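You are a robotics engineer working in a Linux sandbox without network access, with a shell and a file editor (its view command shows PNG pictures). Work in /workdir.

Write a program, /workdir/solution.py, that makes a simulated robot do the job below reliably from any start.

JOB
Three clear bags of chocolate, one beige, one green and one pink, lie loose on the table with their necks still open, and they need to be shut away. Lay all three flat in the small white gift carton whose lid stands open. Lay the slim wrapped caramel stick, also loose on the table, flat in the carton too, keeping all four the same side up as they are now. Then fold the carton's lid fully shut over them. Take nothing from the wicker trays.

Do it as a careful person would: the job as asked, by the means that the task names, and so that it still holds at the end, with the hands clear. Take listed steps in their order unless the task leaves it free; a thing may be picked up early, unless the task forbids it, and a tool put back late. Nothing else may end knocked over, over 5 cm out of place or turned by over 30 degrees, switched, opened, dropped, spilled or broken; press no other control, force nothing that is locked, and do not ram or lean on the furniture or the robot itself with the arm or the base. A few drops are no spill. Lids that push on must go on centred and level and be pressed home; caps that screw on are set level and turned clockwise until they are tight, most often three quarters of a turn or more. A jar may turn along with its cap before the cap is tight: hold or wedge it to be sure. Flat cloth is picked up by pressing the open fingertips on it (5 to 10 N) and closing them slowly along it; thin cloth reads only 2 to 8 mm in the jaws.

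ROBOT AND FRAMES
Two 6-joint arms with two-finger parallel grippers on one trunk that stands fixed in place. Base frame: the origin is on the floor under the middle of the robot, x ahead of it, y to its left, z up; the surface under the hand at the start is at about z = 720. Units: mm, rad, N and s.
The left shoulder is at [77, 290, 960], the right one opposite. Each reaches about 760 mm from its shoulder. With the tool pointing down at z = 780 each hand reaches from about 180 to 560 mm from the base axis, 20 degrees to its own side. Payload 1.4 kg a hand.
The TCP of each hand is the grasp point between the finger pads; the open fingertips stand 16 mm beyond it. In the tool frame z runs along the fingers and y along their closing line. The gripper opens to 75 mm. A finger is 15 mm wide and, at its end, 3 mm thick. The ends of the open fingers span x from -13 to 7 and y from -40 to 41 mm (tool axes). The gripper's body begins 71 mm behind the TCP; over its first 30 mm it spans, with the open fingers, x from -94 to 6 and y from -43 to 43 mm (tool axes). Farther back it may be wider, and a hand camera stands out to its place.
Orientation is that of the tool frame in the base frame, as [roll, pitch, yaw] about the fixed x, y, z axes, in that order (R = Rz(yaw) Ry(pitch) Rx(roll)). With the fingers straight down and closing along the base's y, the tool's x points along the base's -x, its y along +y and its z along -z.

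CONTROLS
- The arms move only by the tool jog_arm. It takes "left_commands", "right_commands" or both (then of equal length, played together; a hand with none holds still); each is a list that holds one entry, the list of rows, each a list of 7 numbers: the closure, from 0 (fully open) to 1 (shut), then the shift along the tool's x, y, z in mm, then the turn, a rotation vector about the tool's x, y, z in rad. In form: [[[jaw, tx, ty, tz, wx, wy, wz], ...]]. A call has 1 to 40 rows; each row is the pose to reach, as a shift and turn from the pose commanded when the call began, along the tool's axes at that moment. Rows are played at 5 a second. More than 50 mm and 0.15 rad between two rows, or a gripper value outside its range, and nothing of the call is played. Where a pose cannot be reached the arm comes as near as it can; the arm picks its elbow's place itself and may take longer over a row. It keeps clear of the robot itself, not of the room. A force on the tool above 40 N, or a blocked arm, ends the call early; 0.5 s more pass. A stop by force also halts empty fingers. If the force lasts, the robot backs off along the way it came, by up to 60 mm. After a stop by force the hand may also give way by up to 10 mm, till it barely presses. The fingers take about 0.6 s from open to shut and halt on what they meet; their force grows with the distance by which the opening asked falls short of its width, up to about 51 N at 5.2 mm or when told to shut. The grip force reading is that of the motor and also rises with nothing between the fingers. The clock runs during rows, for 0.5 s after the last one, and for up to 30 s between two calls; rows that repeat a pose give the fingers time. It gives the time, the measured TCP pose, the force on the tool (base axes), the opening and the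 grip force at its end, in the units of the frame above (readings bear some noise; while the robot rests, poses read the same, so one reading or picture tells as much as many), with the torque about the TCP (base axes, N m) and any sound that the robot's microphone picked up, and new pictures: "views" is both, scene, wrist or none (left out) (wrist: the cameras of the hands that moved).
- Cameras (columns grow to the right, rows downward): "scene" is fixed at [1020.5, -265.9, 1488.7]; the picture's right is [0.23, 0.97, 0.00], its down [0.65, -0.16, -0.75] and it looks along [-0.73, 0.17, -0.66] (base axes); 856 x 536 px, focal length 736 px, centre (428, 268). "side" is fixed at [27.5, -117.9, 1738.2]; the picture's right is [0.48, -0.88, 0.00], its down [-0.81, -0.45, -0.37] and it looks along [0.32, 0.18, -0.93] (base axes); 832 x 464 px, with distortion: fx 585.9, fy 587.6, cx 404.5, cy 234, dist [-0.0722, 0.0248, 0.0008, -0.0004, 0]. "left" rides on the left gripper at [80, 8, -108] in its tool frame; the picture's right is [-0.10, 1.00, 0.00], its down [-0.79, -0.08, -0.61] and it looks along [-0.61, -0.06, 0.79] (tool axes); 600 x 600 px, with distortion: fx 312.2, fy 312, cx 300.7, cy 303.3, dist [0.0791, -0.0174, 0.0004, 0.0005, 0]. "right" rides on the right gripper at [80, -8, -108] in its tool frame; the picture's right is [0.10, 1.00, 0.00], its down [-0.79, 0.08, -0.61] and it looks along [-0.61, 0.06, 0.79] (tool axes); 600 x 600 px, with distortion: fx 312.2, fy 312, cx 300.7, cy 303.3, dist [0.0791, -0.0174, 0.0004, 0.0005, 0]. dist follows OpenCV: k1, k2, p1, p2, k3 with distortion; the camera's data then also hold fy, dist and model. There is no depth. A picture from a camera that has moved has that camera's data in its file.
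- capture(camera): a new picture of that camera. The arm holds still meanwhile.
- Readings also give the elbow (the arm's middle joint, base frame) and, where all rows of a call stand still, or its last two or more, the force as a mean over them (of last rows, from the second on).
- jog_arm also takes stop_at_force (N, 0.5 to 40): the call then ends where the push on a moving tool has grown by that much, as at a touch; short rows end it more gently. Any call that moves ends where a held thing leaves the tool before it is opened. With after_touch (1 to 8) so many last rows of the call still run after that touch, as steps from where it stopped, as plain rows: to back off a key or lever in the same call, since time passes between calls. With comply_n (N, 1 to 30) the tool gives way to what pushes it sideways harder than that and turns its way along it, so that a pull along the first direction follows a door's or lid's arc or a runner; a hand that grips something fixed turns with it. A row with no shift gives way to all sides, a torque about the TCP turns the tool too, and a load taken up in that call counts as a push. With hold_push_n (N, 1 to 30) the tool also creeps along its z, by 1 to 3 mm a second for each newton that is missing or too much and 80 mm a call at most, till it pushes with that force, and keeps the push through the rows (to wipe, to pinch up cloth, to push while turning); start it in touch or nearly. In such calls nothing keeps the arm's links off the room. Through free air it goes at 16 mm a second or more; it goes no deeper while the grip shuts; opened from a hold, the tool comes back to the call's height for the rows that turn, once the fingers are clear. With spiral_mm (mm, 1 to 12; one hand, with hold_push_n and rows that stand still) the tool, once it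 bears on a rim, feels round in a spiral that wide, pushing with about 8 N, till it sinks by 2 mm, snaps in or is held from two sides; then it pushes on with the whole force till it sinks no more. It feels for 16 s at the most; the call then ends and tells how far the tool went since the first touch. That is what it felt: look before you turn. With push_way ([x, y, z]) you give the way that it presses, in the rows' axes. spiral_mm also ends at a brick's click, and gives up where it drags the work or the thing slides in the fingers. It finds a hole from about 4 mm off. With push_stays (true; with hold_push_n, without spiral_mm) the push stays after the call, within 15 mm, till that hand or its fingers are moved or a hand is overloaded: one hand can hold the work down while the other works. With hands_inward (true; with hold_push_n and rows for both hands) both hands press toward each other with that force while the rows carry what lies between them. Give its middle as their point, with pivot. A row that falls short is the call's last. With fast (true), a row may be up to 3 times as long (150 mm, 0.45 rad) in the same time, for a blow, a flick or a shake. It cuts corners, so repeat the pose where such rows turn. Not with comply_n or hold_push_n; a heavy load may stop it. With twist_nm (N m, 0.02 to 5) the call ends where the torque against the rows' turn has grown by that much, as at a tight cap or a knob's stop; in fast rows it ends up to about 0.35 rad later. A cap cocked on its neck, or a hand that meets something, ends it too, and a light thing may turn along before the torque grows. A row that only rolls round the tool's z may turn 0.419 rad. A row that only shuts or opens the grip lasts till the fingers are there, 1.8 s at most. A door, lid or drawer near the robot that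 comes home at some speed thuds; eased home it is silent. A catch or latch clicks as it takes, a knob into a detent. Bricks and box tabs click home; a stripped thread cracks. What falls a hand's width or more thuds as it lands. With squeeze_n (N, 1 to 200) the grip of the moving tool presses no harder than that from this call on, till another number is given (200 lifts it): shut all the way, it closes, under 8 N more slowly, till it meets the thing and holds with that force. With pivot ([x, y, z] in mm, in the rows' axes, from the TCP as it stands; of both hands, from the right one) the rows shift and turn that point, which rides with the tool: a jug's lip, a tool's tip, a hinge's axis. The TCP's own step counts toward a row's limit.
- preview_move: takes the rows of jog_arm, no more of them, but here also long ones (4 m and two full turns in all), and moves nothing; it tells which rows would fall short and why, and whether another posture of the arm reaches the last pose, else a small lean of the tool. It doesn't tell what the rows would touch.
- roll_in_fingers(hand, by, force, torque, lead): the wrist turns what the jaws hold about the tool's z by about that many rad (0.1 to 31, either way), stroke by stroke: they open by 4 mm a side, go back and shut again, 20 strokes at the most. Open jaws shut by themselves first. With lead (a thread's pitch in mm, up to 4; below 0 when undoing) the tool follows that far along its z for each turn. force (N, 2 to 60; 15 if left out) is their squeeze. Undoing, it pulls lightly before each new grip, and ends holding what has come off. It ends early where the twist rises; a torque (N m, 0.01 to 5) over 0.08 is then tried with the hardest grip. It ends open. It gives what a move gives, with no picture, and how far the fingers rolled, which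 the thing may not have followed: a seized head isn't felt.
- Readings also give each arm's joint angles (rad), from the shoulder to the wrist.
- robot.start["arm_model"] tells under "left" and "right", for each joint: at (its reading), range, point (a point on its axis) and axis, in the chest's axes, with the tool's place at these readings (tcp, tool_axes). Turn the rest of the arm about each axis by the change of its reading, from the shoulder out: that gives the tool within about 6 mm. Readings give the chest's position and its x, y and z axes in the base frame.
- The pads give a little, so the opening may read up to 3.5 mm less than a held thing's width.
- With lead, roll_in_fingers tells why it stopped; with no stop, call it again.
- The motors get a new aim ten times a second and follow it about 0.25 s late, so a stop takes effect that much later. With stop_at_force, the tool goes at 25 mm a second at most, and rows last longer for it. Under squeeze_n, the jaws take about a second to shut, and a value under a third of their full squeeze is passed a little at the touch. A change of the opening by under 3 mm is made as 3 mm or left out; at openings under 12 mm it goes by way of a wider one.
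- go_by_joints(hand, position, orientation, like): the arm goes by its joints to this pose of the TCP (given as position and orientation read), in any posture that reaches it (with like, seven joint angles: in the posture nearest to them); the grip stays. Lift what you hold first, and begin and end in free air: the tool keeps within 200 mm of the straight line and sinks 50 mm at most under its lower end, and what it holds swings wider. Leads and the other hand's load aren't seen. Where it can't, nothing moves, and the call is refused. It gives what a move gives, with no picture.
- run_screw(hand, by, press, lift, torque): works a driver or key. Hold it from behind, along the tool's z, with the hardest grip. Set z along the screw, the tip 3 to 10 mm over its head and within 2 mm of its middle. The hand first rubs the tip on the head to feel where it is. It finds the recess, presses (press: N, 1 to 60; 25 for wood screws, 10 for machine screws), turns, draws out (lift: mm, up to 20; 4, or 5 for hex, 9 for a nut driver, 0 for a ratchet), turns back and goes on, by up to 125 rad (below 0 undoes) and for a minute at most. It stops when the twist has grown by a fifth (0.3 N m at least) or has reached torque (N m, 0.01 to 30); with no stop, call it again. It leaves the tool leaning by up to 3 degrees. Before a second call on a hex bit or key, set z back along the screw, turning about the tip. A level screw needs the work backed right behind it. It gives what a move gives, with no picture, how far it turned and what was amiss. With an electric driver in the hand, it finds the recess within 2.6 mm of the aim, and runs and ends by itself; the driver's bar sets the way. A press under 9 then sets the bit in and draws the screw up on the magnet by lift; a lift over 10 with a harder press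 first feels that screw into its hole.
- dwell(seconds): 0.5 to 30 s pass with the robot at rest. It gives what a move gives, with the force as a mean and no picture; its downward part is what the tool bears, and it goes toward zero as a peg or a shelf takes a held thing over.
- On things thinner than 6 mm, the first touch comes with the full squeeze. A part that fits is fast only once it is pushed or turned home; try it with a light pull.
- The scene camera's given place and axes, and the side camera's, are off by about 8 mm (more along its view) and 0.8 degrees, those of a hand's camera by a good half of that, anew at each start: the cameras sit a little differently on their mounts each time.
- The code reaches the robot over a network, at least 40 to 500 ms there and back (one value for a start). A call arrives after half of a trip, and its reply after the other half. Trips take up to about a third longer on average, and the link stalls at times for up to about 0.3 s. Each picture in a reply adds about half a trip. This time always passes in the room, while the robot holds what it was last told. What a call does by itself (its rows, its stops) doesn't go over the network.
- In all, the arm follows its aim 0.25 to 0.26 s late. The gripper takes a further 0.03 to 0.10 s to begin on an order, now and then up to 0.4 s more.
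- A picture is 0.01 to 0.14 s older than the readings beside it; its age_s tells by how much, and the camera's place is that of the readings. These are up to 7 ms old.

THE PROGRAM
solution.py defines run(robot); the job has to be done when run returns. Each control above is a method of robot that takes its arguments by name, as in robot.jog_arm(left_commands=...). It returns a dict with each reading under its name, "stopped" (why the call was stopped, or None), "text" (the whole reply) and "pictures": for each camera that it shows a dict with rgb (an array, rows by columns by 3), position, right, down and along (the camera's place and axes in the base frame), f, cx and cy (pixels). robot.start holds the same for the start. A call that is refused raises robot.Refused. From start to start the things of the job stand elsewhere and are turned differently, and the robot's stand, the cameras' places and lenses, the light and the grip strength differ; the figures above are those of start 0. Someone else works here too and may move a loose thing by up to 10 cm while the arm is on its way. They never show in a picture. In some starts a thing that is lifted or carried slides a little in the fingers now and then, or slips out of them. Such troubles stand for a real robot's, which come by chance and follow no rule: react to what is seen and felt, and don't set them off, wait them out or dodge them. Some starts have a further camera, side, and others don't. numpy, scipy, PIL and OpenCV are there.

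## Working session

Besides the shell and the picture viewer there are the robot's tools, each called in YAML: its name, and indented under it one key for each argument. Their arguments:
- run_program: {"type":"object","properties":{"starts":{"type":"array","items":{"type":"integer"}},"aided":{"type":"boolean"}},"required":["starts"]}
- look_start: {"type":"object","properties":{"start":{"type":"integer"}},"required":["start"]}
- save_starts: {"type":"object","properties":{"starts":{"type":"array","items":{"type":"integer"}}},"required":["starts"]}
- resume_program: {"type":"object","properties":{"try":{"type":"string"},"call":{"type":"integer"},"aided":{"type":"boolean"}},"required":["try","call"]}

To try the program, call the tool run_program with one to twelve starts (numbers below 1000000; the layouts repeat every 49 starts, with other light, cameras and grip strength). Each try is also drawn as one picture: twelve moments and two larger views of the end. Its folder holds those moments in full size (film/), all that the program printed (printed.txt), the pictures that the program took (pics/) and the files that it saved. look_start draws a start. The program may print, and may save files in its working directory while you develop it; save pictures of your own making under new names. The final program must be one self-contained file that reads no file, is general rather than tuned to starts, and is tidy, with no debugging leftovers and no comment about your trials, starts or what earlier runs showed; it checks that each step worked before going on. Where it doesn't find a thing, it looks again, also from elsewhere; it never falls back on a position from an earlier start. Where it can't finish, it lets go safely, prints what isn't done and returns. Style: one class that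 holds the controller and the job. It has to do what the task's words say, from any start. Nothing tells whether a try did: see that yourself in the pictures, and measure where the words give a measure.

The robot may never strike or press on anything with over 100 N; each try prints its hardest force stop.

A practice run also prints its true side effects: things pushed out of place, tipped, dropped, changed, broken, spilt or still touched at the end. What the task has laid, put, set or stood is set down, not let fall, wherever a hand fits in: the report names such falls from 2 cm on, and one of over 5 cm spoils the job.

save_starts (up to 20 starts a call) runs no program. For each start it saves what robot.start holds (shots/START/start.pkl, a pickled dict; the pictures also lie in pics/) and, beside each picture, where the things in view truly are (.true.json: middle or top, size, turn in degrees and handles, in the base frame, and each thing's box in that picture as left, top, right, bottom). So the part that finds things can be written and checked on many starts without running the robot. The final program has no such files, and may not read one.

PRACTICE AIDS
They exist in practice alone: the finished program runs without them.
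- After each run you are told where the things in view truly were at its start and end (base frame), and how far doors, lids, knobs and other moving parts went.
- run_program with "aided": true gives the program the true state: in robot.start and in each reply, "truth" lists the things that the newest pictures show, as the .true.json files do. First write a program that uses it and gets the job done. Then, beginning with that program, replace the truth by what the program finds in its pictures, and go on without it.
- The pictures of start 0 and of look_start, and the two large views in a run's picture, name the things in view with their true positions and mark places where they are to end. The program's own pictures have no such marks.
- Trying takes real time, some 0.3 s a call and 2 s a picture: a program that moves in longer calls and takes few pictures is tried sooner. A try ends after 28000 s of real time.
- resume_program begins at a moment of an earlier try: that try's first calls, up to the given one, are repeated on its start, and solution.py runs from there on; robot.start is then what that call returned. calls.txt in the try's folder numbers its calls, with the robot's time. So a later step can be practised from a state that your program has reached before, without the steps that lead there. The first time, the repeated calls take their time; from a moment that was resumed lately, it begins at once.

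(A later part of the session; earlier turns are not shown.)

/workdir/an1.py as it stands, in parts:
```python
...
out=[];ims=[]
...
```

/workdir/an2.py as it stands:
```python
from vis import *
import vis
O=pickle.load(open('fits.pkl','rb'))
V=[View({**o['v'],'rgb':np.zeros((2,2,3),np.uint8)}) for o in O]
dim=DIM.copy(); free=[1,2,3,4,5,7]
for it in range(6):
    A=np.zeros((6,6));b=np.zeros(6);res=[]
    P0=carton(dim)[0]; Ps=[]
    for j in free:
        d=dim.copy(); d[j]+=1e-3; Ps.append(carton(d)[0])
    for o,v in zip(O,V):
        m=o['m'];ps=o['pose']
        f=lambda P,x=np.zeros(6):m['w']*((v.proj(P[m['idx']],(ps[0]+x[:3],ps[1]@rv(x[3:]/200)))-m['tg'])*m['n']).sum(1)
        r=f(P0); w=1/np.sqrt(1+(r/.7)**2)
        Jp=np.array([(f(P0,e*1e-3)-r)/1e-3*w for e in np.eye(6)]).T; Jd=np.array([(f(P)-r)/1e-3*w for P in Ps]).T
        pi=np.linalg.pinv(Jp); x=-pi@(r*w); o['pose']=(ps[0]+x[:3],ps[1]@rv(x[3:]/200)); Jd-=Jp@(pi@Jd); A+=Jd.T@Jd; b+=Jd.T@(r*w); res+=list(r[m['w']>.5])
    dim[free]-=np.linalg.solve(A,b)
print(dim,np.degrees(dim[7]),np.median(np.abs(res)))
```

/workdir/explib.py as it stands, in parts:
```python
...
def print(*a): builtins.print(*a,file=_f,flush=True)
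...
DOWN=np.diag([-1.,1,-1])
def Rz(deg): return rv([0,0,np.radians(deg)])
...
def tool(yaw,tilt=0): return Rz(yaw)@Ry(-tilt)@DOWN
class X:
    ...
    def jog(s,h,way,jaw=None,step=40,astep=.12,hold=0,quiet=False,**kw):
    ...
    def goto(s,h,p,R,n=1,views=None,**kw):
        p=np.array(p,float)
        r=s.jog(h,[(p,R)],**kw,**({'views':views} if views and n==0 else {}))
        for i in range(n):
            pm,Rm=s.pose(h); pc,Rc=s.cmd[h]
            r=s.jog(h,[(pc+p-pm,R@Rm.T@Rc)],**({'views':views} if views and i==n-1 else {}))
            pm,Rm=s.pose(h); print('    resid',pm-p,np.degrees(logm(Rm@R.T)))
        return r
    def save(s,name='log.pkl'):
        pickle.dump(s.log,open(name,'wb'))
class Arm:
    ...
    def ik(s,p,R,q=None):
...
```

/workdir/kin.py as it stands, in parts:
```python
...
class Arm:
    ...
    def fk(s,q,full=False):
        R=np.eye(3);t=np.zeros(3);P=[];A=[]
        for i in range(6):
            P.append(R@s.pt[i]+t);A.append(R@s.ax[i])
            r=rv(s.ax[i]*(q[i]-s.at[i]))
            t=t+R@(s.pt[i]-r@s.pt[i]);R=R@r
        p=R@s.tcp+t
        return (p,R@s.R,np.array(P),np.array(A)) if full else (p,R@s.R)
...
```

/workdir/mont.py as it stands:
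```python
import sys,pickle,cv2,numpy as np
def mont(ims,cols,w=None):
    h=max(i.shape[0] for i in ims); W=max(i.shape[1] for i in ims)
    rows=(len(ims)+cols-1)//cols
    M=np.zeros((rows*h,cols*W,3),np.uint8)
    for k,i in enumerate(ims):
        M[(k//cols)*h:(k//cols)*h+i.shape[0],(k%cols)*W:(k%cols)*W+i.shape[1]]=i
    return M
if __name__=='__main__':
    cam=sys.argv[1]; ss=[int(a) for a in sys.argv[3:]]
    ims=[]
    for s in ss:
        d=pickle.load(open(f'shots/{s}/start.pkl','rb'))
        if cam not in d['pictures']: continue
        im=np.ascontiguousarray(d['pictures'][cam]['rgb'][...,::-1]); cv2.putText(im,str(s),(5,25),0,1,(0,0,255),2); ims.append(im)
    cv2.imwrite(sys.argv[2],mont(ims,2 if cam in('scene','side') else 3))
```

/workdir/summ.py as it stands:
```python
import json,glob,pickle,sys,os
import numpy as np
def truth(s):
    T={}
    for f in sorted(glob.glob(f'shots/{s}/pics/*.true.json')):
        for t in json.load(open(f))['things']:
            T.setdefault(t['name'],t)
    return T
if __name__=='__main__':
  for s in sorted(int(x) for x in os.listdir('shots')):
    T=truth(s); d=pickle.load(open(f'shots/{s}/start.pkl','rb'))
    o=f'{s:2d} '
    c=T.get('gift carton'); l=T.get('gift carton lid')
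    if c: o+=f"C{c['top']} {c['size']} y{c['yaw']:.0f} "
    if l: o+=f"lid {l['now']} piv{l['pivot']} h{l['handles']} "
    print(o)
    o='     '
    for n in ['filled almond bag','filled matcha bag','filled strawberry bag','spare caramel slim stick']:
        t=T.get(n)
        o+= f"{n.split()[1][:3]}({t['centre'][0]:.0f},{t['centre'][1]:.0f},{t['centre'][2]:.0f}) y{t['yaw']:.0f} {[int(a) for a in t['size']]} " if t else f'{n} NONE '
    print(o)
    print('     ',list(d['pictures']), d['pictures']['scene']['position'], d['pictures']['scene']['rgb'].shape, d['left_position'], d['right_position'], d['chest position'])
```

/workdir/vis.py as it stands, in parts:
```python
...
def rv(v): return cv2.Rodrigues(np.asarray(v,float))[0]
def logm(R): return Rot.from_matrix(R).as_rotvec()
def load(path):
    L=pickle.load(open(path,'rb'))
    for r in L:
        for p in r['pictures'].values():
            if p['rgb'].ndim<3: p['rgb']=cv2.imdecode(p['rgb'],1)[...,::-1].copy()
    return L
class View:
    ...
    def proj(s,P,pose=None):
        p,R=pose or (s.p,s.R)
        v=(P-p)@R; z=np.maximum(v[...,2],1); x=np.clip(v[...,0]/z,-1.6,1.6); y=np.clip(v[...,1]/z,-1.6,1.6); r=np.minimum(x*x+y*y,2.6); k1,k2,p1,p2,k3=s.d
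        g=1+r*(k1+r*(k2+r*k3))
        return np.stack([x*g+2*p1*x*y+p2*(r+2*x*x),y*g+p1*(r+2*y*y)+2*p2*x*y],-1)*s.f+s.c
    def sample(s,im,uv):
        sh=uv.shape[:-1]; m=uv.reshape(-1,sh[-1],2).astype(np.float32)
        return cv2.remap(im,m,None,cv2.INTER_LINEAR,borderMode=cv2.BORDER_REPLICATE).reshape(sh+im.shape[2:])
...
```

```bash
cd /workdir; sed -i 's/^DIM=.*/DIM=np.array([54,79,38,109.6,16.8,2.2,2,np.radians(120.1)])/' vis.py; python3 an1.py >/dev/null; python3 an2.py; cat > an4.py <<'E'
from vis import *
from kin import Arm
O=pickle.load(open('fits.pkl','rb'))
def torque(a,q):
    p,R,P,A=a.fk(q,True)
    C=[(P[1]+P[2])/2,(P[2]+P[3])/2,P[4],P[5],P[5]+50*R[:,2]]; M=[1.47,.98,.47,.4,.7]
    return np.array([sum(A[j]@np.cross(C[k]-P[j],[0,0,-9.81e-3*M[k]]) for k in range(max(j-1,0),5)) for j in range(6)])
def fitgroup(G,mode,show=False):
    h=G[0]['h']; a=Arm(G[0]['model'])
    Q=[np.array(o['r'][h+'_joint angles'])[a.idx] for o in G]; T=[torque(a,q) for q in Q]; F=[a.fk(q) for q in Q]
    W=[np.linalg.cholesky(np.linalg.inv(o['m']['cov']*9+np.eye(6)*.05)).T for o in G]
    sig=np.r_[[.03]*6,[4]*3,[.008]*3,[1,1,1,.008],[1e-6,.003,.003,.01,.02,.02] if 's' in mode else [1e-6]*6,[1e-6,1e-6,1e-6,.01,.01,.01] if 'b' in mode else [1e-6]*6]
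    def res(z,raw=False):
        x=z*sig; out=[]
        for o,q,t,(p0,R0),w in zip(G,Q,T,F,W):
            p1,R1=a.fk(q+x[:6]+x[16:22]*t+x[22:28]*np.tanh(t/.1)); cp=R0.T@(o['read'][0]-p0)+x[6:9]; cR=rv(x[9:12])@R0.T@o['read'][1]
            Rc=rv([0,0,x[15]])@o['Rc']; p=Rc.T@(p1+R1@cp-o['c']-x[12:15]); R=Rc.T@R1@cR
            e=np.r_[p-o['pose'][0],200*logm(o['pose'][1].T@R)]
            if raw:
                dR=R@o['pose'][1].T; X=np.array([0,0,30]); out.append(np.r_[p+dR@(X-o['pose'][0])-X,np.degrees(logm(dR))])
            else: out.append(w@e)
        return np.array(out) if raw else np.r_[np.ravel(out),z]
    r=least_squares(res,np.zeros(len(sig)),loss='soft_l1'); x=r.x*sig; E=res(r.x,True)
    print(G[0]['s'],h[0],mode,'cost %.0f'%r.cost,'med',np.median(abs(E),0),'off',np.degrees(x[:6]).round(1),'cam',x[6:9].round(1),'sag',(x[17:22]*1e3).round(1),'bl',np.degrees(x[25:28]).round(2))
    if show: print(E.round(1))
for mode in ['','s','sb']:
  for s in [0,1,2,4]:
    for h in('left','right'):
        G=[o for o in O if o['s']==s and o['h']==h and o['m']['good'].sum()>.74*o['m']['seen']]
        fitgroup(G,mode)
E
python3 an4.py | tr -s ' '
```

```text
[ 54.    79.07  37.51 109.28  16.57   2.51   2.     2.1 ] 120.08438659393676 0.281751864303604
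0 l cost 54 med [0.44 0.86 0.61 0.23 0.34 0.31] off [ 0.5 -0.9 1.8 -2.2 0.4 -2.6] cam [-5.4 0.2 0.9] sag [ 0. 0. 0. -0. -0.] bl [0. 0. 0.]
0 r cost 54 med [0.65 1.12 1.65 0.51 0.85 0.24] off [ 1.4 -0.4 0.1 -2.3 0.5 -2.2] cam [-6.2 1.5 8.7] sag [ 0. -0. 0. -0. 0.] bl [ 0. -0. 0.]
1 l cost 67 med [0.73 0.48 1.23 0.52 1.03 0.35] off [-0.4 0.2 0.1 -5. -1.6 -0.7] cam [ 3.4 0.1 -3.6] sag [ 0. -0. -0. 0. 0.] bl [-0. -0. 0.]
1 r cost 87 med [1.3 2.15 1.56 0.63 0.34 0.26] off [0. 0.3 1.2 1. 3. 3.4] cam [-1.7 -0.6 0.4] sag [0. 0. 0. 0. 0.] bl [0. 0. 0.]
2 l cost 59 med [0.76 0.83 1.77 0.61 0.48 0.17] off [ 0.3 0.5 -0.2 -4. 0. -1.3] cam [-0.8 3.2 -4.6] sag [ 0. 0. 0. -0. -0.] bl [-0. -0. 0.]
2 r cost 70 med [1.49 1.18 1.82 0.83 0.09 0.38] off [ 0.4 1.2 -0.3 -0.8 1.1 1.5] cam [-4.6 4.1 1.9] sag [ 0. -0. -0. -0. -0.] bl [ 0. -0. 0.]
4 l cost 39 med [0.82 0.43 0.6 0.48 0.34 0.27] off [ 1. 0.9 0.3 -1.7 1.4 -5.4] cam [-0.1 -3.8 -5.1] sag [-0. 0. 0. 0. 0.] bl [ 0. -0. 0.]
4 r cost 51 med [0.66 0.67 1.45 1.35 0.83 0.21] off [ 2.1 1.6 -0.8 -1.2 3.5 0.2] cam [-6.2 3.9 3.8] sag [ 0. 0. 0. -0. 0.] bl [ 0. -0. 0.]
0 l s cost 48 med [0.41 0.67 0.71 0.38 0.47 0.33] off [ 0.3 -2.1 0.9 -1.7 0.3 -2.7] cam [-5. 0.8 4.5] sag [ 2. 2.3 11. 18.6 0. ] bl [0. 0. 0.]
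0 r s cost 46 med [0.53 0.87 0.51 0.71 0.78 0.22] off [ 1.5 -3.6 1.4 -2.9 0.4 -2.3] cam [-7. 2.7 11.5] sag [ 3.4 0.2 13.9 12.4 0. ] bl [0. 0. 0.]
1 l s cost 53 med [0.68 0.37 1.12 0.73 0.95 0.53] off [-0.1 -3.5 2.2 -5.9 -1.7 -0.7] cam [ 1.8 1.4 -3.9] sag [ 4.3 0.6 1.9 14.7 0. ] bl [0. 0. 0.]
1 r s cost 83 med [1.13 1.5 1.27 0.74 0.26 0.23] off [ 0. -1.2 1.4 1.1 2.8 3.3] cam [-1. 0.1 3.5] sag [ 1.6 0.4 9.6 17.8 0. ] bl [0. 0. 0.]
2 l s cost 41 med [1.1 0.65 1.11 0.74 0.49 0.21] off [ 0.7 -2.7 0.7 -4.1 0.1 -1.2] cam [-1.5 4.4 -0.8] sag [ 3.1 1.9 7.3 21. 0. ] bl [-0. 0. 0.]
2 r s cost 59 med [1.36 1.12 1.52 0.78 0.2 0.39] off [ 0.3 -0.4 0.9 -1.5 1. 1.2] cam [-5.6 4.7 -0.4] sag [ 1.7 0.2 -0.7 -8.9 0. ] bl [-0. 0. 0.]
4 l s cost 34 med [0.71 0.39 0.36 0.3 0.26 0.24] off [ 1.2 -0. -0.3 -1.3 1.3 -5. ] cam [-0.8 -3.4 0.3] sag [ 0.9 0.4 14.8 -0.8 0. ] bl [0. 0. 0.]
4 r s cost 45 med [0.43 0.43 1.25 1.02 0.62 0.24] off [ 2. 0. -0.3 -1.6 3.4 0.3] cam [-6.9 3.9 5.4] sag [ 1.7 0.1 11.3 7.2 -0. ] bl [ 0. -0. 0.]
0 l sb cost 46 med [0.32 0.58 0.67 0.38 0.46 0.3 ] off [ 0.2 -2.2 1.3 -2.2 0.4 -2.8] cam [-5.2 0.9 4.3] sag [ 1.8 1.8 7. 12.9 0. ] bl [0.45 0.1 0. ]
0 r sb cost 46 med [0.5 0.78 0.54 0.72 0.78 0.22] off [ 1.5 -3.7 1.4 -3.2 0.4 -2.3] cam [-7.1 2.7 11.8] sag [ 3.5 0.2 14.1 9.7 0. ] bl [ 0.29 0.04 -0. ]
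1 l sb cost 52 med [0.77 0.69 1.01 0.69 0.94 0.54] off [-0.1 -3.9 2.5 -6.1 -1.8 -0.7] cam [ 1.9 1.4 -4.2] sag [ 4.8 0.9 0.9 10.8 -0. ] bl [0.17 0.13 0. ]
1 r sb cost 81 med [0.77 1.93 1.2 0.79 0.28 0.25] off [-0. -1.5 1.8 0.9 2.8 3.3] cam [-0.9 -0.2 4.4] sag [ 1.7 -0.3 10. -2.8 -0. ] bl [0.16 0.38 0. ]
2 l sb cost 40 med [1.15 0.67 1.11 0.8 0.5 0.2 ] off [ 0.8 -3.1 1. -4.1 0.1 -1.2] cam [-1.6 4.3 -0.6] sag [ 3.3 1.5 7.9 13.3 0. ] bl [-0.06 0.2 -0. ]
2 r sb cost 59 med [1.32 1.12 1.51 0.77 0.2 0.4 ] off [ 0.3 -0.4 0.9 -1.6 1. 1.2] cam [-5.6 4.7 -0.3] sag [ 1.7 0.2 -0.6 -8.8 0. ] bl [0.11 0.01 0. ]
4 l sb cost 32 med [0.63 0.37 0.31 0.26 0.26 0.25] off [ 1.1 0.1 -0.3 -2. 1.3 -5.2] cam [-1. -3.4 0.2] sag [ 0.7 0.5 10.7 -2.3 0. ] bl [0.86 0.07 0. ]
4 r sb cost 44 med [0.37 0.28 1.27 0.95 0.58 0.25] off [ 1.9 -0.2 -0. -1.9 3.4 0.2] cam [-7. 4.3 5.1] sag [1.8 0.3 6.8 7.4 0. ] bl [ 0.15 -0.05 0. ]
```

```bash
cd /workdir; cat > an5.py <<'E'
from vis import *
from summ import truth
from mont import mont
N=['filled almond bag','filled matcha bag','filled strawberry bag','spare caramel slim stick']
O=pickle.load(open('fits.pkl','rb')); C={n:[] for n in N}; i=0
for s in [0,1,2,4]:
    L=load(f'runs/005_start{s}/log.pkl'); T=truth(s)
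    for r in L[1:35]:
        for h in('left','right'):
            if h not in r['pictures']: continue
            o=O[i]; i+=1; v=View(r['pictures'][h]); ps=(o['Rc']@o['pose'][0]+o['c'],o['Rc']@o['pose'][1])
            for n in N:
                t=T[n]; R=rv([0,0,np.radians(t['yaw'])]); X,Y=np.meshgrid(np.arange(-45,45,.4),np.arange(80,-80,-.4))
                P=np.dstack([X,Y,0*X])@R.T+np.r_[t['centre'][:2],726.5]; uv=v.proj(P,ps)
                if uv.min()<0 or uv.max()>600 or uv[...,1].max()>300: continue
                im=v.sample(v.rgb,uv)[...,::-1].copy()
                for k in range(-8,9): cv2.line(im,(0,200+25*k),(8 if k else 20,200+25*k),(0,0,0)); cv2.line(im,(112+25*k,0),(112+25*k,8 if k else 20),(0,0,0))
                C[n].append((np.linalg.norm(ps[0]-t['centre']),i,im))
ims=[]
for n in N:
    c=sorted(C[n],key=lambda a:a[0]); print(len(c)); ims+=[c[min(j,len(c)-1)][2] for j in(0,1,2,3,4,6,8,10)]
cv2.imwrite('v/a.png',mont(ims,8))
E
python3 an5.py
```

```text
28
12
32
34
```

View /workdir/v/a.png

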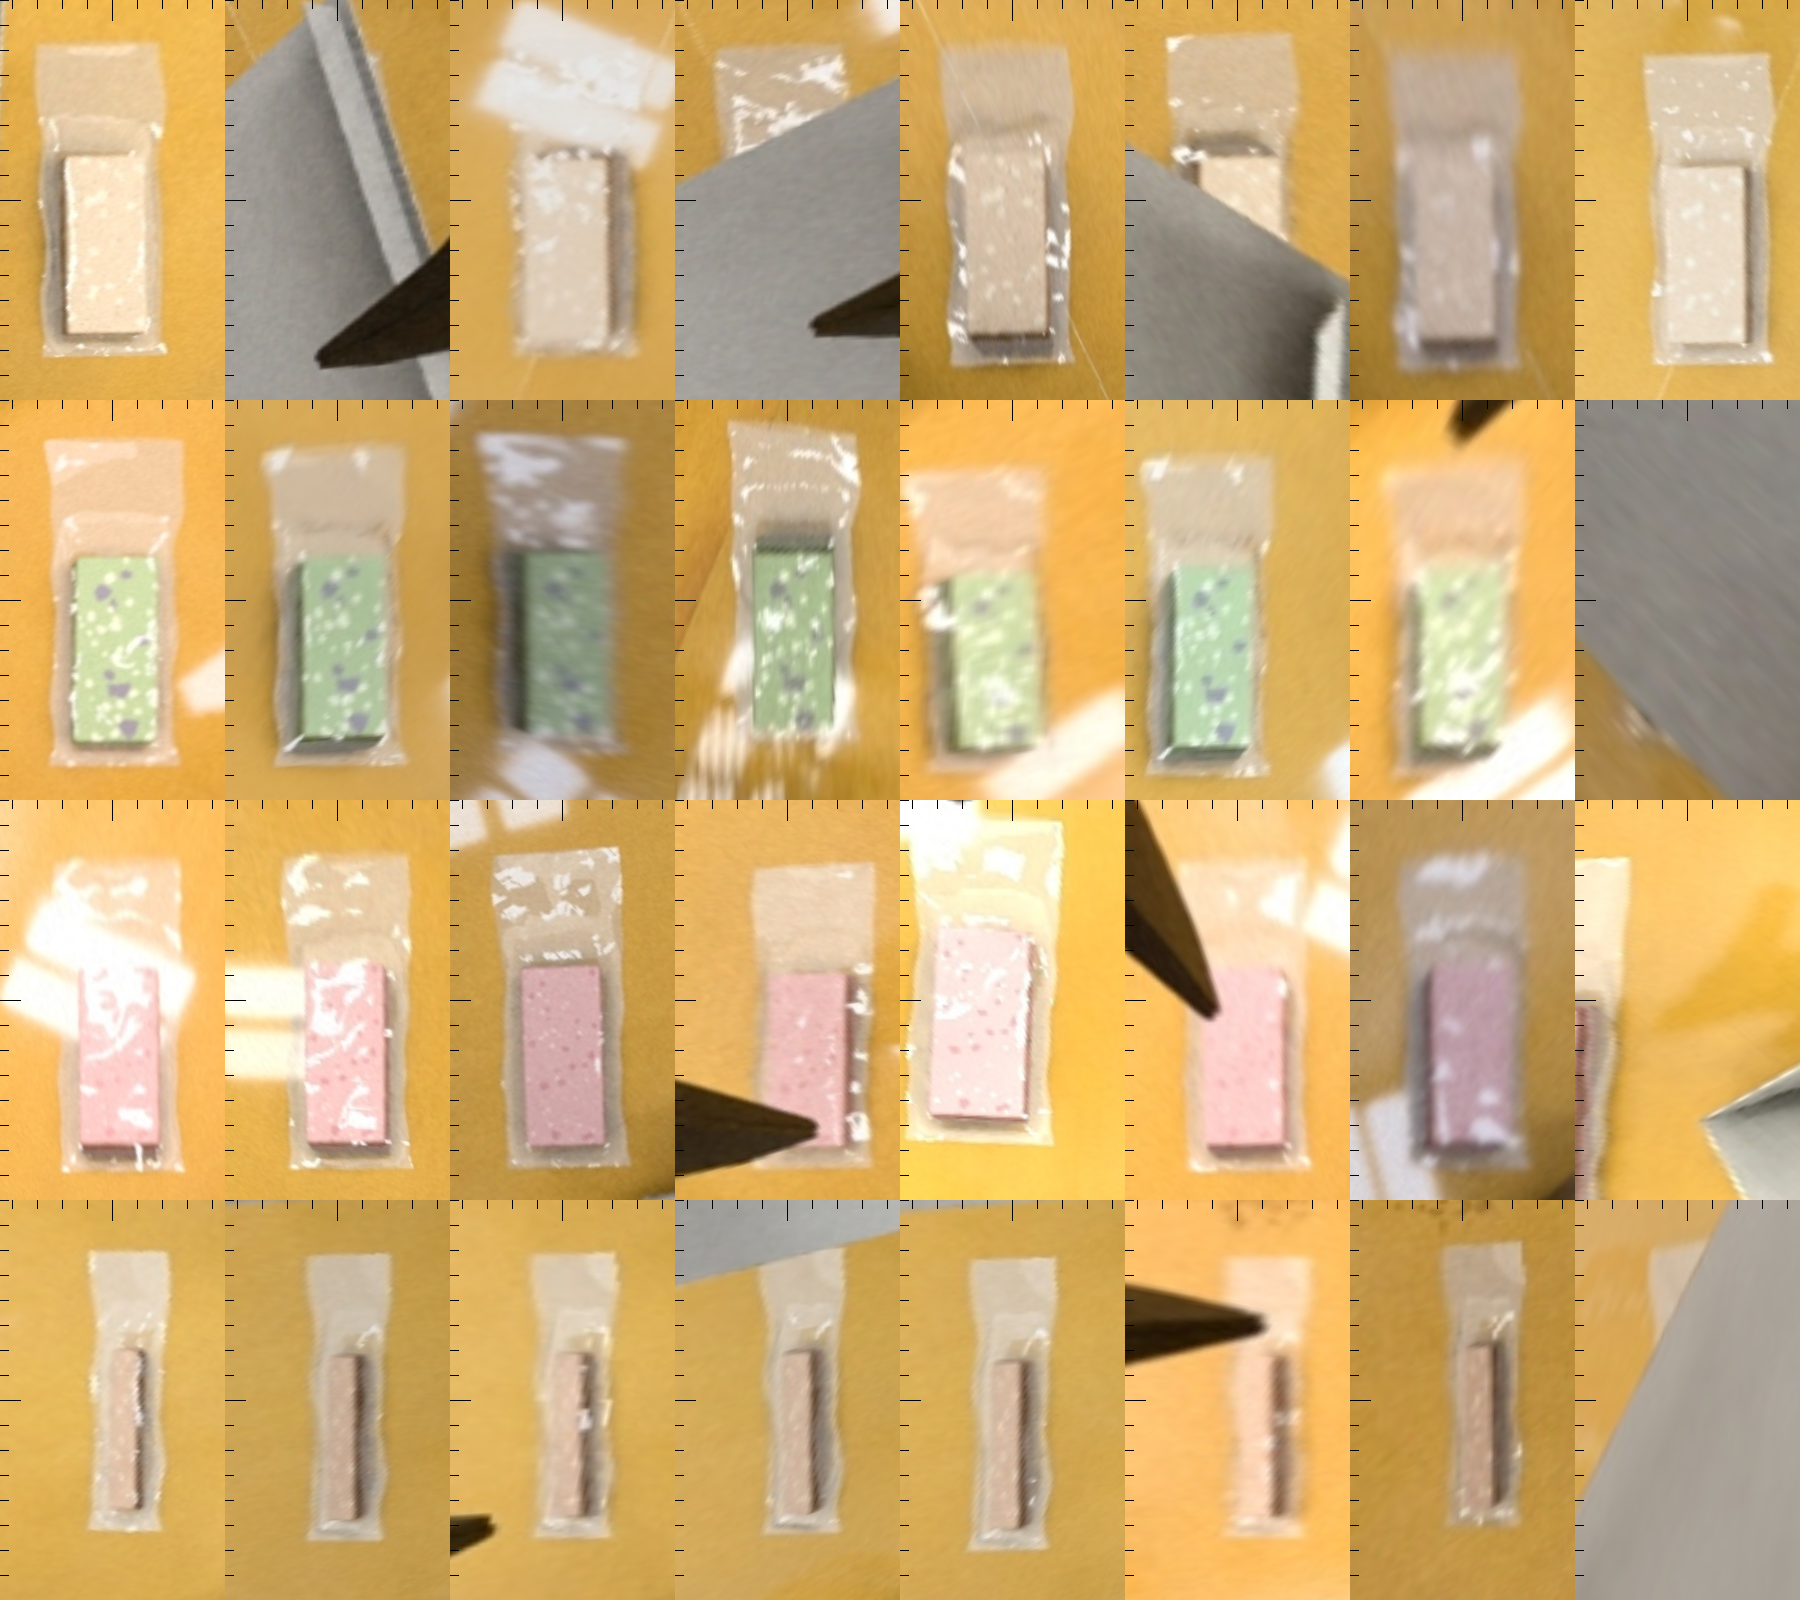

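```bash
cd /workdir; cat > exp3.py <<'E'
OFF={'left':np.radians([0.5,-0.9,1.8,-2.2,0.4,-2.6]),'right':np.radians([1.4,-0.4,0.1,-2.3,0.5,-2.2])}
def run(robot):
    x=X(robot)
    A={h:Arm(robot.start['arm_model'][h]) for h in('left','right')}
    def rd(h,tip,R):
        q,e=A[h].ik(np.array(tip)-16*R[:,2],R,[0.4,.5,1.5,1,1.57,0])
        if e>1: print('IKFAIL',e)
        return A[h].fk(q-OFF[h])
    def T(n):
        t=x.truth[n]; print('      TRUTH',n,{k:t[k] for k in('centre','size','yaw','tilt','foot_top_z','now','pivot') if k in t})
    def touch(h,d=45,f=5):
        p,R=x.cmd[h]; x.jog(h,[(p-[0,0,d],R)],step=4,stop_at_force=f)
        p,R=A[h].fk(np.array(x.last[h+'_joint angles'])[A[h].idx]+OFF[h]); print('      tip',p+16*R[:,2])
    def up(h,d,**k):
        p,R=x.cmd[h]; x.jog(h,[(p+[0,0,d],R)],step=15,quiet=True,**k)
    def frame(n):
        t=x.truth[n]; return np.r_[t['centre'][:2],720],Rz(t['yaw'])[:,1],t['yaw']+90
    n='filled strawberry bag'; h='left'
    for s,lat in[(-20,0),(22,0),(35,0),(55,0),(20,45)]:
        c,u,yaw=frame(n); print('PROBE',s,lat); x.jog(h,[rd(h,c+s*u+[0,lat,25],tool(yaw))],jaw=1,quiet=True,hold=3); touch(h); up(h,25); T(n)
    for s in[52,36,-52]:
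        c,u,yaw=frame(n); print('WIDTH',s); x.jog(h,[rd(h,c+s*u+[0,0,25],tool(yaw))],jaw=0,quiet=True,hold=3); touch(h)
        x.jog(h,[x.cmd[h]],jaw=1,squeeze_n=10,hold=6); T(n); x.jog(h,[x.cmd[h]],jaw=0,hold=3,quiet=True); up(h,25)
    cc=np.array([327,29,722.])
    for k,(n,h,ty,tilt,py) in enumerate([(n,'left',8,0,38),('filled almond bag','right',41,10,38),('filled matcha bag','right',-62,10,38),('spare caramel slim stick','left',-48,25,38)]):
        print('ITEM',n); c,u,yaw=frame(n); g=c-(18 if k<3 else 12)*u; R=tool(ty,tilt); sg=np.sign(u@Rz(ty)[:,0])
        x.jog(h,[rd(h,g+[0,0,70],R)],jaw=.1,quiet=True); x.goto(h,*rd(h,g+[0,0,22],R),quiet=True,views='wrist'); touch(h)
        x.jog(h,[x.cmd[h]],jaw=1,squeeze_n=12,hold=6); T(n); up(h,80,views='both'); T(n)
        R=tool(py,tilt); g=cc-(18 if k<3 else 12)*sg*Rz(py)[:,0]
        if h=='right': up(h,90); x.jog(h,[rd(h,g+[0,0,175],R)],quiet=True)
        x.jog(h,[rd(h,g+[0,0,70],R)],quiet=True); x.goto(h,*rd(h,g+[0,0,55],R),quiet=True,views='both'); T(n)
        e=np.r_[(cc-x.truth[n]['centre'])[:2],0]; p,Rc=x.cmd[h]; x.jog(h,[(p+e,Rc)],quiet=True); touch(h,65,4); T(n)
        w=x.last[h+'_width']; x.jog(h,[x.cmd[h]],jaw=1-(w+12)/75,hold=3,quiet=True); T(n); up(h,70,views='both'); T(n); T('gift carton lid'); up(h,100)
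        x.jog(h,[rd(h,[300,230 if h=='left' else -230,900],DOWN)],quiet=True)
    h='right'; R=tool(38,20); u=Rz(-52)[:,0]; piv=np.array(x.truth['gift carton lid']['pivot'])
    def at(ang,r): return piv+r*(-u*np.cos(np.radians(ang))+np.array([0,0,1])*np.sin(np.radians(ang)))
    p=at(135,115); x.jog(h,[rd(h,p+[0,0,60],R)],jaw=1,quiet=True); x.jog(h,[rd(h,p,R)],quiet=True,views='both'); T('gift carton lid')
    for ang in [125,115,105,90,70,50,30,15,8]:
        x.jog(h,[rd(h,at(ang,97 if ang>60 else 92),R)],step=6,quiet=True); print(ang); T('gift carton lid')
    touch(h,40,6); T('gift carton lid'); up(h,100,views='both')
    for n in list(x.truth)[:6]: T(n)
    x.save()
E
cat explib.py exp3.py > solution.py; python3 - <<'E'
from summ import *
a=[]
for s in range(30):
    T=truth(s); c=T['gift carton']; l=T['gift carton lid']; cc=np.array(c.get('top',c.get('centre')))[:2]
    a.append([np.linalg.norm(l['pivot'][:2]-cc),np.linalg.norm(l['handles'][0][:2]-cc),np.linalg.norm(l['centre'][:2]-cc)])
print(np.mean(a,0))
seen=set()
for f in glob.glob('shots/*/pics/*.true.json'):
    for t in json.load(open(f))['things']:
        k=(t['name'],'size' in t and len(t['size']))
        if k not in seen and not any(w in t['name'] for w in('cake','card','tart','bar')): seen.add(k); print(t['name'],t.get('size'),t.get('foot_top_z'),end='; ')
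E
```

```text
[ 55.00322863 108.49571263  83.95752009]
filled almond bag [50.0, 128.0, 8.0] [720.0, 728.0]; gift carton [100.0, 150.0] None; filled matcha bag [50.0, 128.0, 8.0] [720.0, 728.0]; filled strawberry bag [50.0, 128.0, 8.0] [720.0, 728.0]; spare caramel slim stick [29.0, 116.0, 7.0] [720.0, 727.0]; gift carton lid None None; gift carton [110.0, 160.0, 38.0] [720.0, 758.0]; sponge None None; spray bottle trigger None None; paper cup [72.0, 70.0, 78.0] [720.0, 798.0]; 
```

run_program:
  starts: [0]
  aided: true

```text
start 0: the program ran to its end; ended at 198 s after 107 calls; force stops 0; side effects: none; picture: runs/006_start0/film.png
truly, at the start (base frame, mm): filled almond bag middle [447.0, -143.0, 724.0], turned -49.0 degrees; gift carton top [327.0, 29.0, 722.0], turned -52.0 degrees; filled matcha bag middle [320.0, -224.0, 724.0], turned 28.0 degrees; filled strawberry bag middle [353.0, 208.0, 724.0], turned -82.0 degrees; spare caramel slim stick middle [586.0, 219.0, 723.0], turned 42.0 degrees; gift carton lid middle [379.0, -38.0, 810.0], turned to 120.1 degrees (shut 0.0, open 150.0); cake menu card middle [352.0, -454.0, 757.0], turned -85.0 degrees; pistachio cake middle [394.0, -461.0, 761.0], turned -85.0 degrees; berry cake middle [382.0, -406.0, 760.0], turned -84.0 degrees; tart menu card middle [362.0, -552.0, 749.0], turned -85.0 degrees; pistachio cake middle [424.0, -458.0, 761.0], turned -85.0 degrees; berry cake middle [411.0, -403.0, 759.0], turned -85.0 degrees; milk tart middle [403.0, -567.0, 760.0], turned -85.0 degrees; dark cake middle [438.0, -510.0, 757.0], turned -84.0 degrees; white cake middle [454.0, -450.0, 762.0], turned -85.0 degrees; lemon cake middle [447.0, -396.0, 762.0], turned -84.0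 degrees
truly, at the end (base frame, mm): filled almond bag middle [323.0, 27.0, 737.0], turned -55.0 degrees; gift carton top [327.0, 29.0, 722.0], turned -52.0 degrees; filled matcha bag middle [325.0, 29.0, 745.0], turned 127.0 degrees; filled strawberry bag middle [323.0, 31.0, 728.0], turned -49.0 degrees; spare caramel slim stick middle [586.0, 219.0, 723.0], turned 42.0 degrees; gift carton lid middle [325.0, 32.0, 759.0], turned to -0.0 degrees (shut 0.0, open 150.0); gift carton middle [327.0, 29.0, 739.0], turned -52.0 degrees; sponge middle [555.0, 490.0, 736.0]; spray bottle middle [714.0, 506.0, 855.0], turned -24.0 degrees; blueberry name card middle [630.0, -193.0, 734.0], turned -87.0 degrees
truly, parts that move: gift carton lid turns from 0 (shut) to 150 (open) degrees: 120.1 at the start, -0 to 120.2 on the way, -0 at the end
```

```bash
cd /workdir; cat $(ls -d runs/*start0 | tail -1)/out.txt | grep -v resid | sed -E 's/STOPPED.*as was asked.*/STOP/; s/^t=.* F /F /; s/TRUTH (filled|spare|gift) //; s/(centre|size|yaw|tilt|foot_top_z)//g; s/\.0//g' | tr -d "',:{}" | paste -sd' ' | tr -s ' ' | sed -E 's/(PROBE|WIDTH|ITEM)/\n\1/g'
```

```text
PROBE -20 0 STOP F [0 0 0.9] w 0 36.4 tip [336.2 202.28 726.55] strawberry bag [353 208 724] [50 128 8] -82 0 [720 728] 
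PROBE 22 0 STOP F [-0.7 -0.6 -1.2] w 0 35.9 tip [374.42 210.49 727.37] strawberry bag [353 208 724] [50 128 8] -82 0 [720 728] 
PROBE 35 0 STOP F [-0.2 0.2 -0.2] w 0 36.1 tip [391.76 211. 723.11] strawberry bag [353 208 724] [50 128 8] -82 0 [720 728] 
PROBE 55 0 STOP F [2.2 -1 0.3] w 0 37 tip [409.23 214.5 721.16] strawberry bag [351 208 724] [50 128 8] -81 0 [720 728] 
PROBE 20 45 STOP F [0 -0.5 0.6] w 0 36.3 tip [371.9 255.33 718.64] strawberry bag [351 208 724] [50 128 8] -81 0 [720 728] 
WIDTH 52 STOP F [-2.1 1.2 0.4] w 75 0 tip [402.37 217.38 718.89] F [0.1 0.6 -0.2] w 43.6 7.2 strawberry bag [351 208 724] [50 128 8] -80 0 [720 729] 
WIDTH 36 STOP F [2.9 0 -1.8] w 74.5 0.1 tip [387.7 212.64 733.56] F [1.2 0.1 -0.6] w 0 16.7 strawberry bag [351 208 724] [50 128 8] -80 0 [720 728] 
WIDTH -52 STOP F [0.9 0.6 -0.4] w 74.7 0 tip [303.49 197.54 719.42] F [0.3 -0.4 0.2] w 42.8 10 strawberry bag [352 206 724] [50 128 8] -78 0 [720 729] 
ITEM filled strawberry bag F [-0.5 -0.2 1.8] w 68.8 0 STOP F [-0.7 0.6 1.6] w 68.7 0.1 tip [333.53 203.74 7199] F [-0.5 -0.5 0.7] w 43.4 9.7 strawberry bag [352 205 724] [50 128 8] -78 0 [720 729] strawberry bag [348 206 799] [50 128 8] -78 1 [794 804] F [0.5 1.7 1.9] w 43.4 10.6 strawberry bag [329 29 782] [50 128 8] -47 1 [777 787] STOP F [-1 0.8 -1] w 43.4 9.8 tip [306.59 21.43 769.71] strawberry bag [323 31 775] [50 128 8] -47 1 [769 780] strawberry bag [323 31 728] [50 128 8] -49 0 [724 732] strawberry bag [323 31 728] [50 128 8] -49 0 [724 732] carton lid [379 -38 810] now 120.1 pivot [361 -15 759] 
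ITEM filled almond bag F [0 -0.3 1.2] w 68 0 STOP F [-0.6 -0.2 0.8] w 68 0.2 tip [ 4348 -155.97 721.51] F [0.5 0.3 0] w 43.5 7.9 almond bag [449 -145 724] [50 128 8] -48 0 [720 729] almond bag [444 -146 795] [50 128 8] -48 1 [789 800] F [0.5 0.5 2] w 43.5 7.7 almond bag [332 33 777] [50 128 8] -51 0 [773 782] STOP F [2.8 3.5 -0.9] w 43.5 7.6 tip [307.43 122 7539] almond bag [325 25 752] [50 128 8] -51 1 [746 758] almond bag [323 28 737] [50 128 8] -55 0 [732 741] almond bag [323 28 737] [50 128 8] -55 0 [732 741] carton lid [379 -38 810] now 120.2 pivot [361 -15 759] 
ITEM filled matcha bag F [-0.6 -0.1 1.6] w 67.5 0.1 STOP F [1.4 0.4 0.2] w 67.3 0.1 tip [ 330.25 -239.87 721.16] F [-0.2 0.7 -0.2] w 43 7.7 matcha bag [312 -228 724] [50 128 8] 27 0 [720 729] matcha bag [308 -229 799] [50 128 8] 27 1 [794 804] F [-3.9 -5.9 0.8] w 43 8 matcha bag [327 23 775] [50 128 8] 127 1 [770 780] STOP F [-1.6 -1.8 0.6] w 43 8.5 tip [339.31 45.91 752.62] matcha bag [324 30 752] [50 128 8] 128 1 [747 757] matcha bag [326 29 745] [50 128 8] 127 0 [741 749] matcha bag [326 29 745] [50 128 8] 127 0 [741 749] carton lid [379 -38 810] now 120.2 pivot [361 -15 759] 
ITEM spare caramel slim stick F [-11.6 1.4 2.1] w 67.3 0 STOP F [0.6 -0.4 -0.9] w 67.3 0.1 tip [594.15 209.64 732.65] F [1.5 -0.8 -0.6] w 0 17.8 caramel slim stick [586 219 723] [29 116 7] 42 0 [720 727] caramel slim stick [586 219 723] [29 116 7] 42 0 [720 727] F [-1.8 4.2 1.1] w 0 16.9 caramel slim stick [586 219 723] [29 116 7] 42 0 [720 727] F [-1.7 3 0.6] w 0 17.2 tip [286.37 3.59 773.57] caramel slim stick [586 219 723] [29 116 7] 42 0 [720 727] caramel slim stick [586 219 723] [29 116 7] 42 0 [720 727] caramel slim stick [586 219 723] [29 116 7] 42 0 [720 727] carton lid [379 -38 810] now 120.2 pivot [361 -15 759] carton lid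 [379 -38 810] now 120.2 pivot [361 -15 759] 125 carton lid [379 -38 810] now 120.1 pivot [361 -15 759] 115 carton lid [374 -32 813] now 111.9 pivot [361 -15 759] 105 carton lid [368 -24 816] now 101.4 pivot [361 -15 759] 90 carton lid [360 -14 817] now 89 pivot [361 -15 759] 70 carton lid [349 1 814] now 70.9 pivot [361 -15 759] 50 carton lid [338 15 804] now 50.5 pivot [361 -15 759] 30 carton lid [330 25 788] now 30.8 pivot [361 -15 759] 15 carton lid [327 30 774] now 15.8 pivot [361 -15 759] 8 carton lid [326 31 767] now 7.9 pivot [361 -15 759] STOP F [0.4 -0.7 0.8] w 0 27.4 [heard thud] tip [309.81 60.85 765.27] carton lid [325 32 759] now -0 pivot [361 -15 759] almond bag [323 27 737] [50 128 8] -55 0 [732 741] carton [327 29 739] [110 160 38] -52 0 [720 758] matcha bag [325 29 745] [50 128 8] 127 0 [741 749] strawberry bag [323 31 728] [50 128 8] -49 0 [724 732] caramel slim stick [586 219 723] [29 116 7] 42 0 [720 727] carton lid [325 32 759] now -0 pivot [361 -15 759]
```

```bash
cd /workdir
cat > an6.py <<'E'
from vis import *
from kin import Arm
from mont import mont
def tips(v):
    m=cv2.GaussianBlur(v.rgb,(0,0),.7).max(2); out=[]
    for x0,x1 in((150,290),(310,450)):
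        w=m[215:345,x0:x1]; th=(np.percentile(w,3)+np.percentile(w,70))/2
        n,lab,st,_=cv2.connectedComponentsWithStats((w<th).astype(np.uint8)); k=1+st[1:,4].argmax(); y,x=np.nonzero(lab==k); s=y<y.min()+4
        out.append([x[s].mean()+x0,y.min()+215-.5])
    return np.array(out)
ims=[]
for h in('left','right'):
    X=[];M=[]
    for s in range(30):
        d=pickle.load(open(f'shots/{s}/start.pkl','rb')); v=View(d['pictures'][h]); R=Rot.from_euler('xyz',d[h+'_orientation']).as_matrix(); cp=R.T@(v.p-d[h+'_position']); cR=R.T@v.R
        t=tips(v); K=np.array([[v.f[0],0,v.c[0]],[0,v.f[1],v.c[1]],[0,0,1]]); r=np.c_[cv2.undistortPoints(t[:,None],K,v.d)[:,0],[1,1]]@cR.T
        X.append((cp+r*((16-cp[2])/r[:,2:]))[:,:2].ravel()); M.append(np.r_[cp,v.f[0],cR[:,2]])
        if s<6 and h=='left': ims.append(cv2.resize(v.rgb[int(t[0,1])-10:int(t[0,1])+40,int(t[0,0])-25:int(t[0,0])+25,::-1],(250,250),interpolation=cv2.INTER_NEAREST))
    X=np.array(X); print(h,np.median(X,0),X.mean(0),X.std(0),'mount',np.mean(M,0),np.std(M,0))
L=load('runs/005_start1/log.pkl'); E=[]
for r in L:
  for h in('left','right'):
    a=Arm(L[0]['arm_model'][h]); p,R=a.fk(np.array(r[h+'_joint angles'])[a.idx]); E.append(p-r[h+'_position'])
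print('fk',np.mean(E,0),np.std(E,0))
def spheres(a,q,w):
    p,R,P,A=a.fk(q,True); g=w/2
    S=[(x,s*(g+y),z,r) for s in(1,-1) for x,y,z,r in[(0,2,12,4),(-7,2,12,4),(0,3,0,6),(-14,3,-2,6),(-2,6,-18,8),(-25,5,-18,8),(-4,10,-38,11),(-42,8,-38,11),(-10,16,-60,16),(-42,14,-60,16),(-70,14,-64,14)]]
    S+=[(x,y,-82,20) for x in(-14,-74) for y in(-32,0,32)]+[(-44,0,z,36) for z in(-110,-140,-170)]+[(86,0,-116,24),(50,0,-122,12),(20,0,-128,12)]
    S=np.array(S,float); W=p+R@[-44,0,-166]; up=P[4]-W; up/=np.linalg.norm(up)
    return np.vstack([p+S[:,:3]@R.T,W+50*up,(W+P[3])/2+40*up,P[3],P[3]*.75+P[2]*.25]),np.r_[S[:,3],38,36,46,45]
ims2=[]
for s,i,h in((1,36,'left'),(1,41,'left'),(2,36,'right'),(2,40,'right'),(0,38,'left'),(4,39,'right')):
    L=load(f'runs/005_start{s}/log.pkl'); r=L[i]; a=Arm(L[0]['arm_model'][h]); v=View(r['pictures']['scene'])
    C,rad=spheres(a,np.array(r[h+'_joint angles'])[a.idx],r[h+'_width']); uv=v.proj(C); k=1.5
    im=cv2.resize((255*(v.rgb[...,::-1]/255)**.55).astype(np.uint8),None,fx=k,fy=k)
    for u,c,ra in zip(uv,C,rad): cv2.circle(im,tuple((u*k).astype(int).tolist()),int(k*ra*v.f[0]/((c-v.p)@v.R[:,2])),(0,0,255),1)
    x,y=np.maximum((uv.mean(0)*k).astype(int)-[250,330],0); ims2.append(im[y:y+470,x:x+500])
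cv2.imwrite('v/a.png',np.vstack([mont(ims,6),mont(ims2,3)]))
E
python3 an6.py
```

```text
left [  8.46 -39.8    6.87  38.72] [ 10.   -41.52   5.88  39.04] [ 7.63 11.71  3.92  3.5 ] mount [  80.02    8.09 -107.18  312.2    -0.61   -0.06    0.79] [0.2  0.2  0.19 0.   0.   0.   0.  ]
right [  6.45 -39.33   7.51  41.37] [  9.2  -38.81  11.99  40.83] [ 8.03  8.82 10.22 11.69] mount [  80.16   -7.63 -107.88  312.2    -0.61    0.06    0.79] [0.46 0.16 0.56 0.   0.   0.   0.  ]
fk [-0.03 -0.03  0.03] [0.24 0.18 0.22]
```

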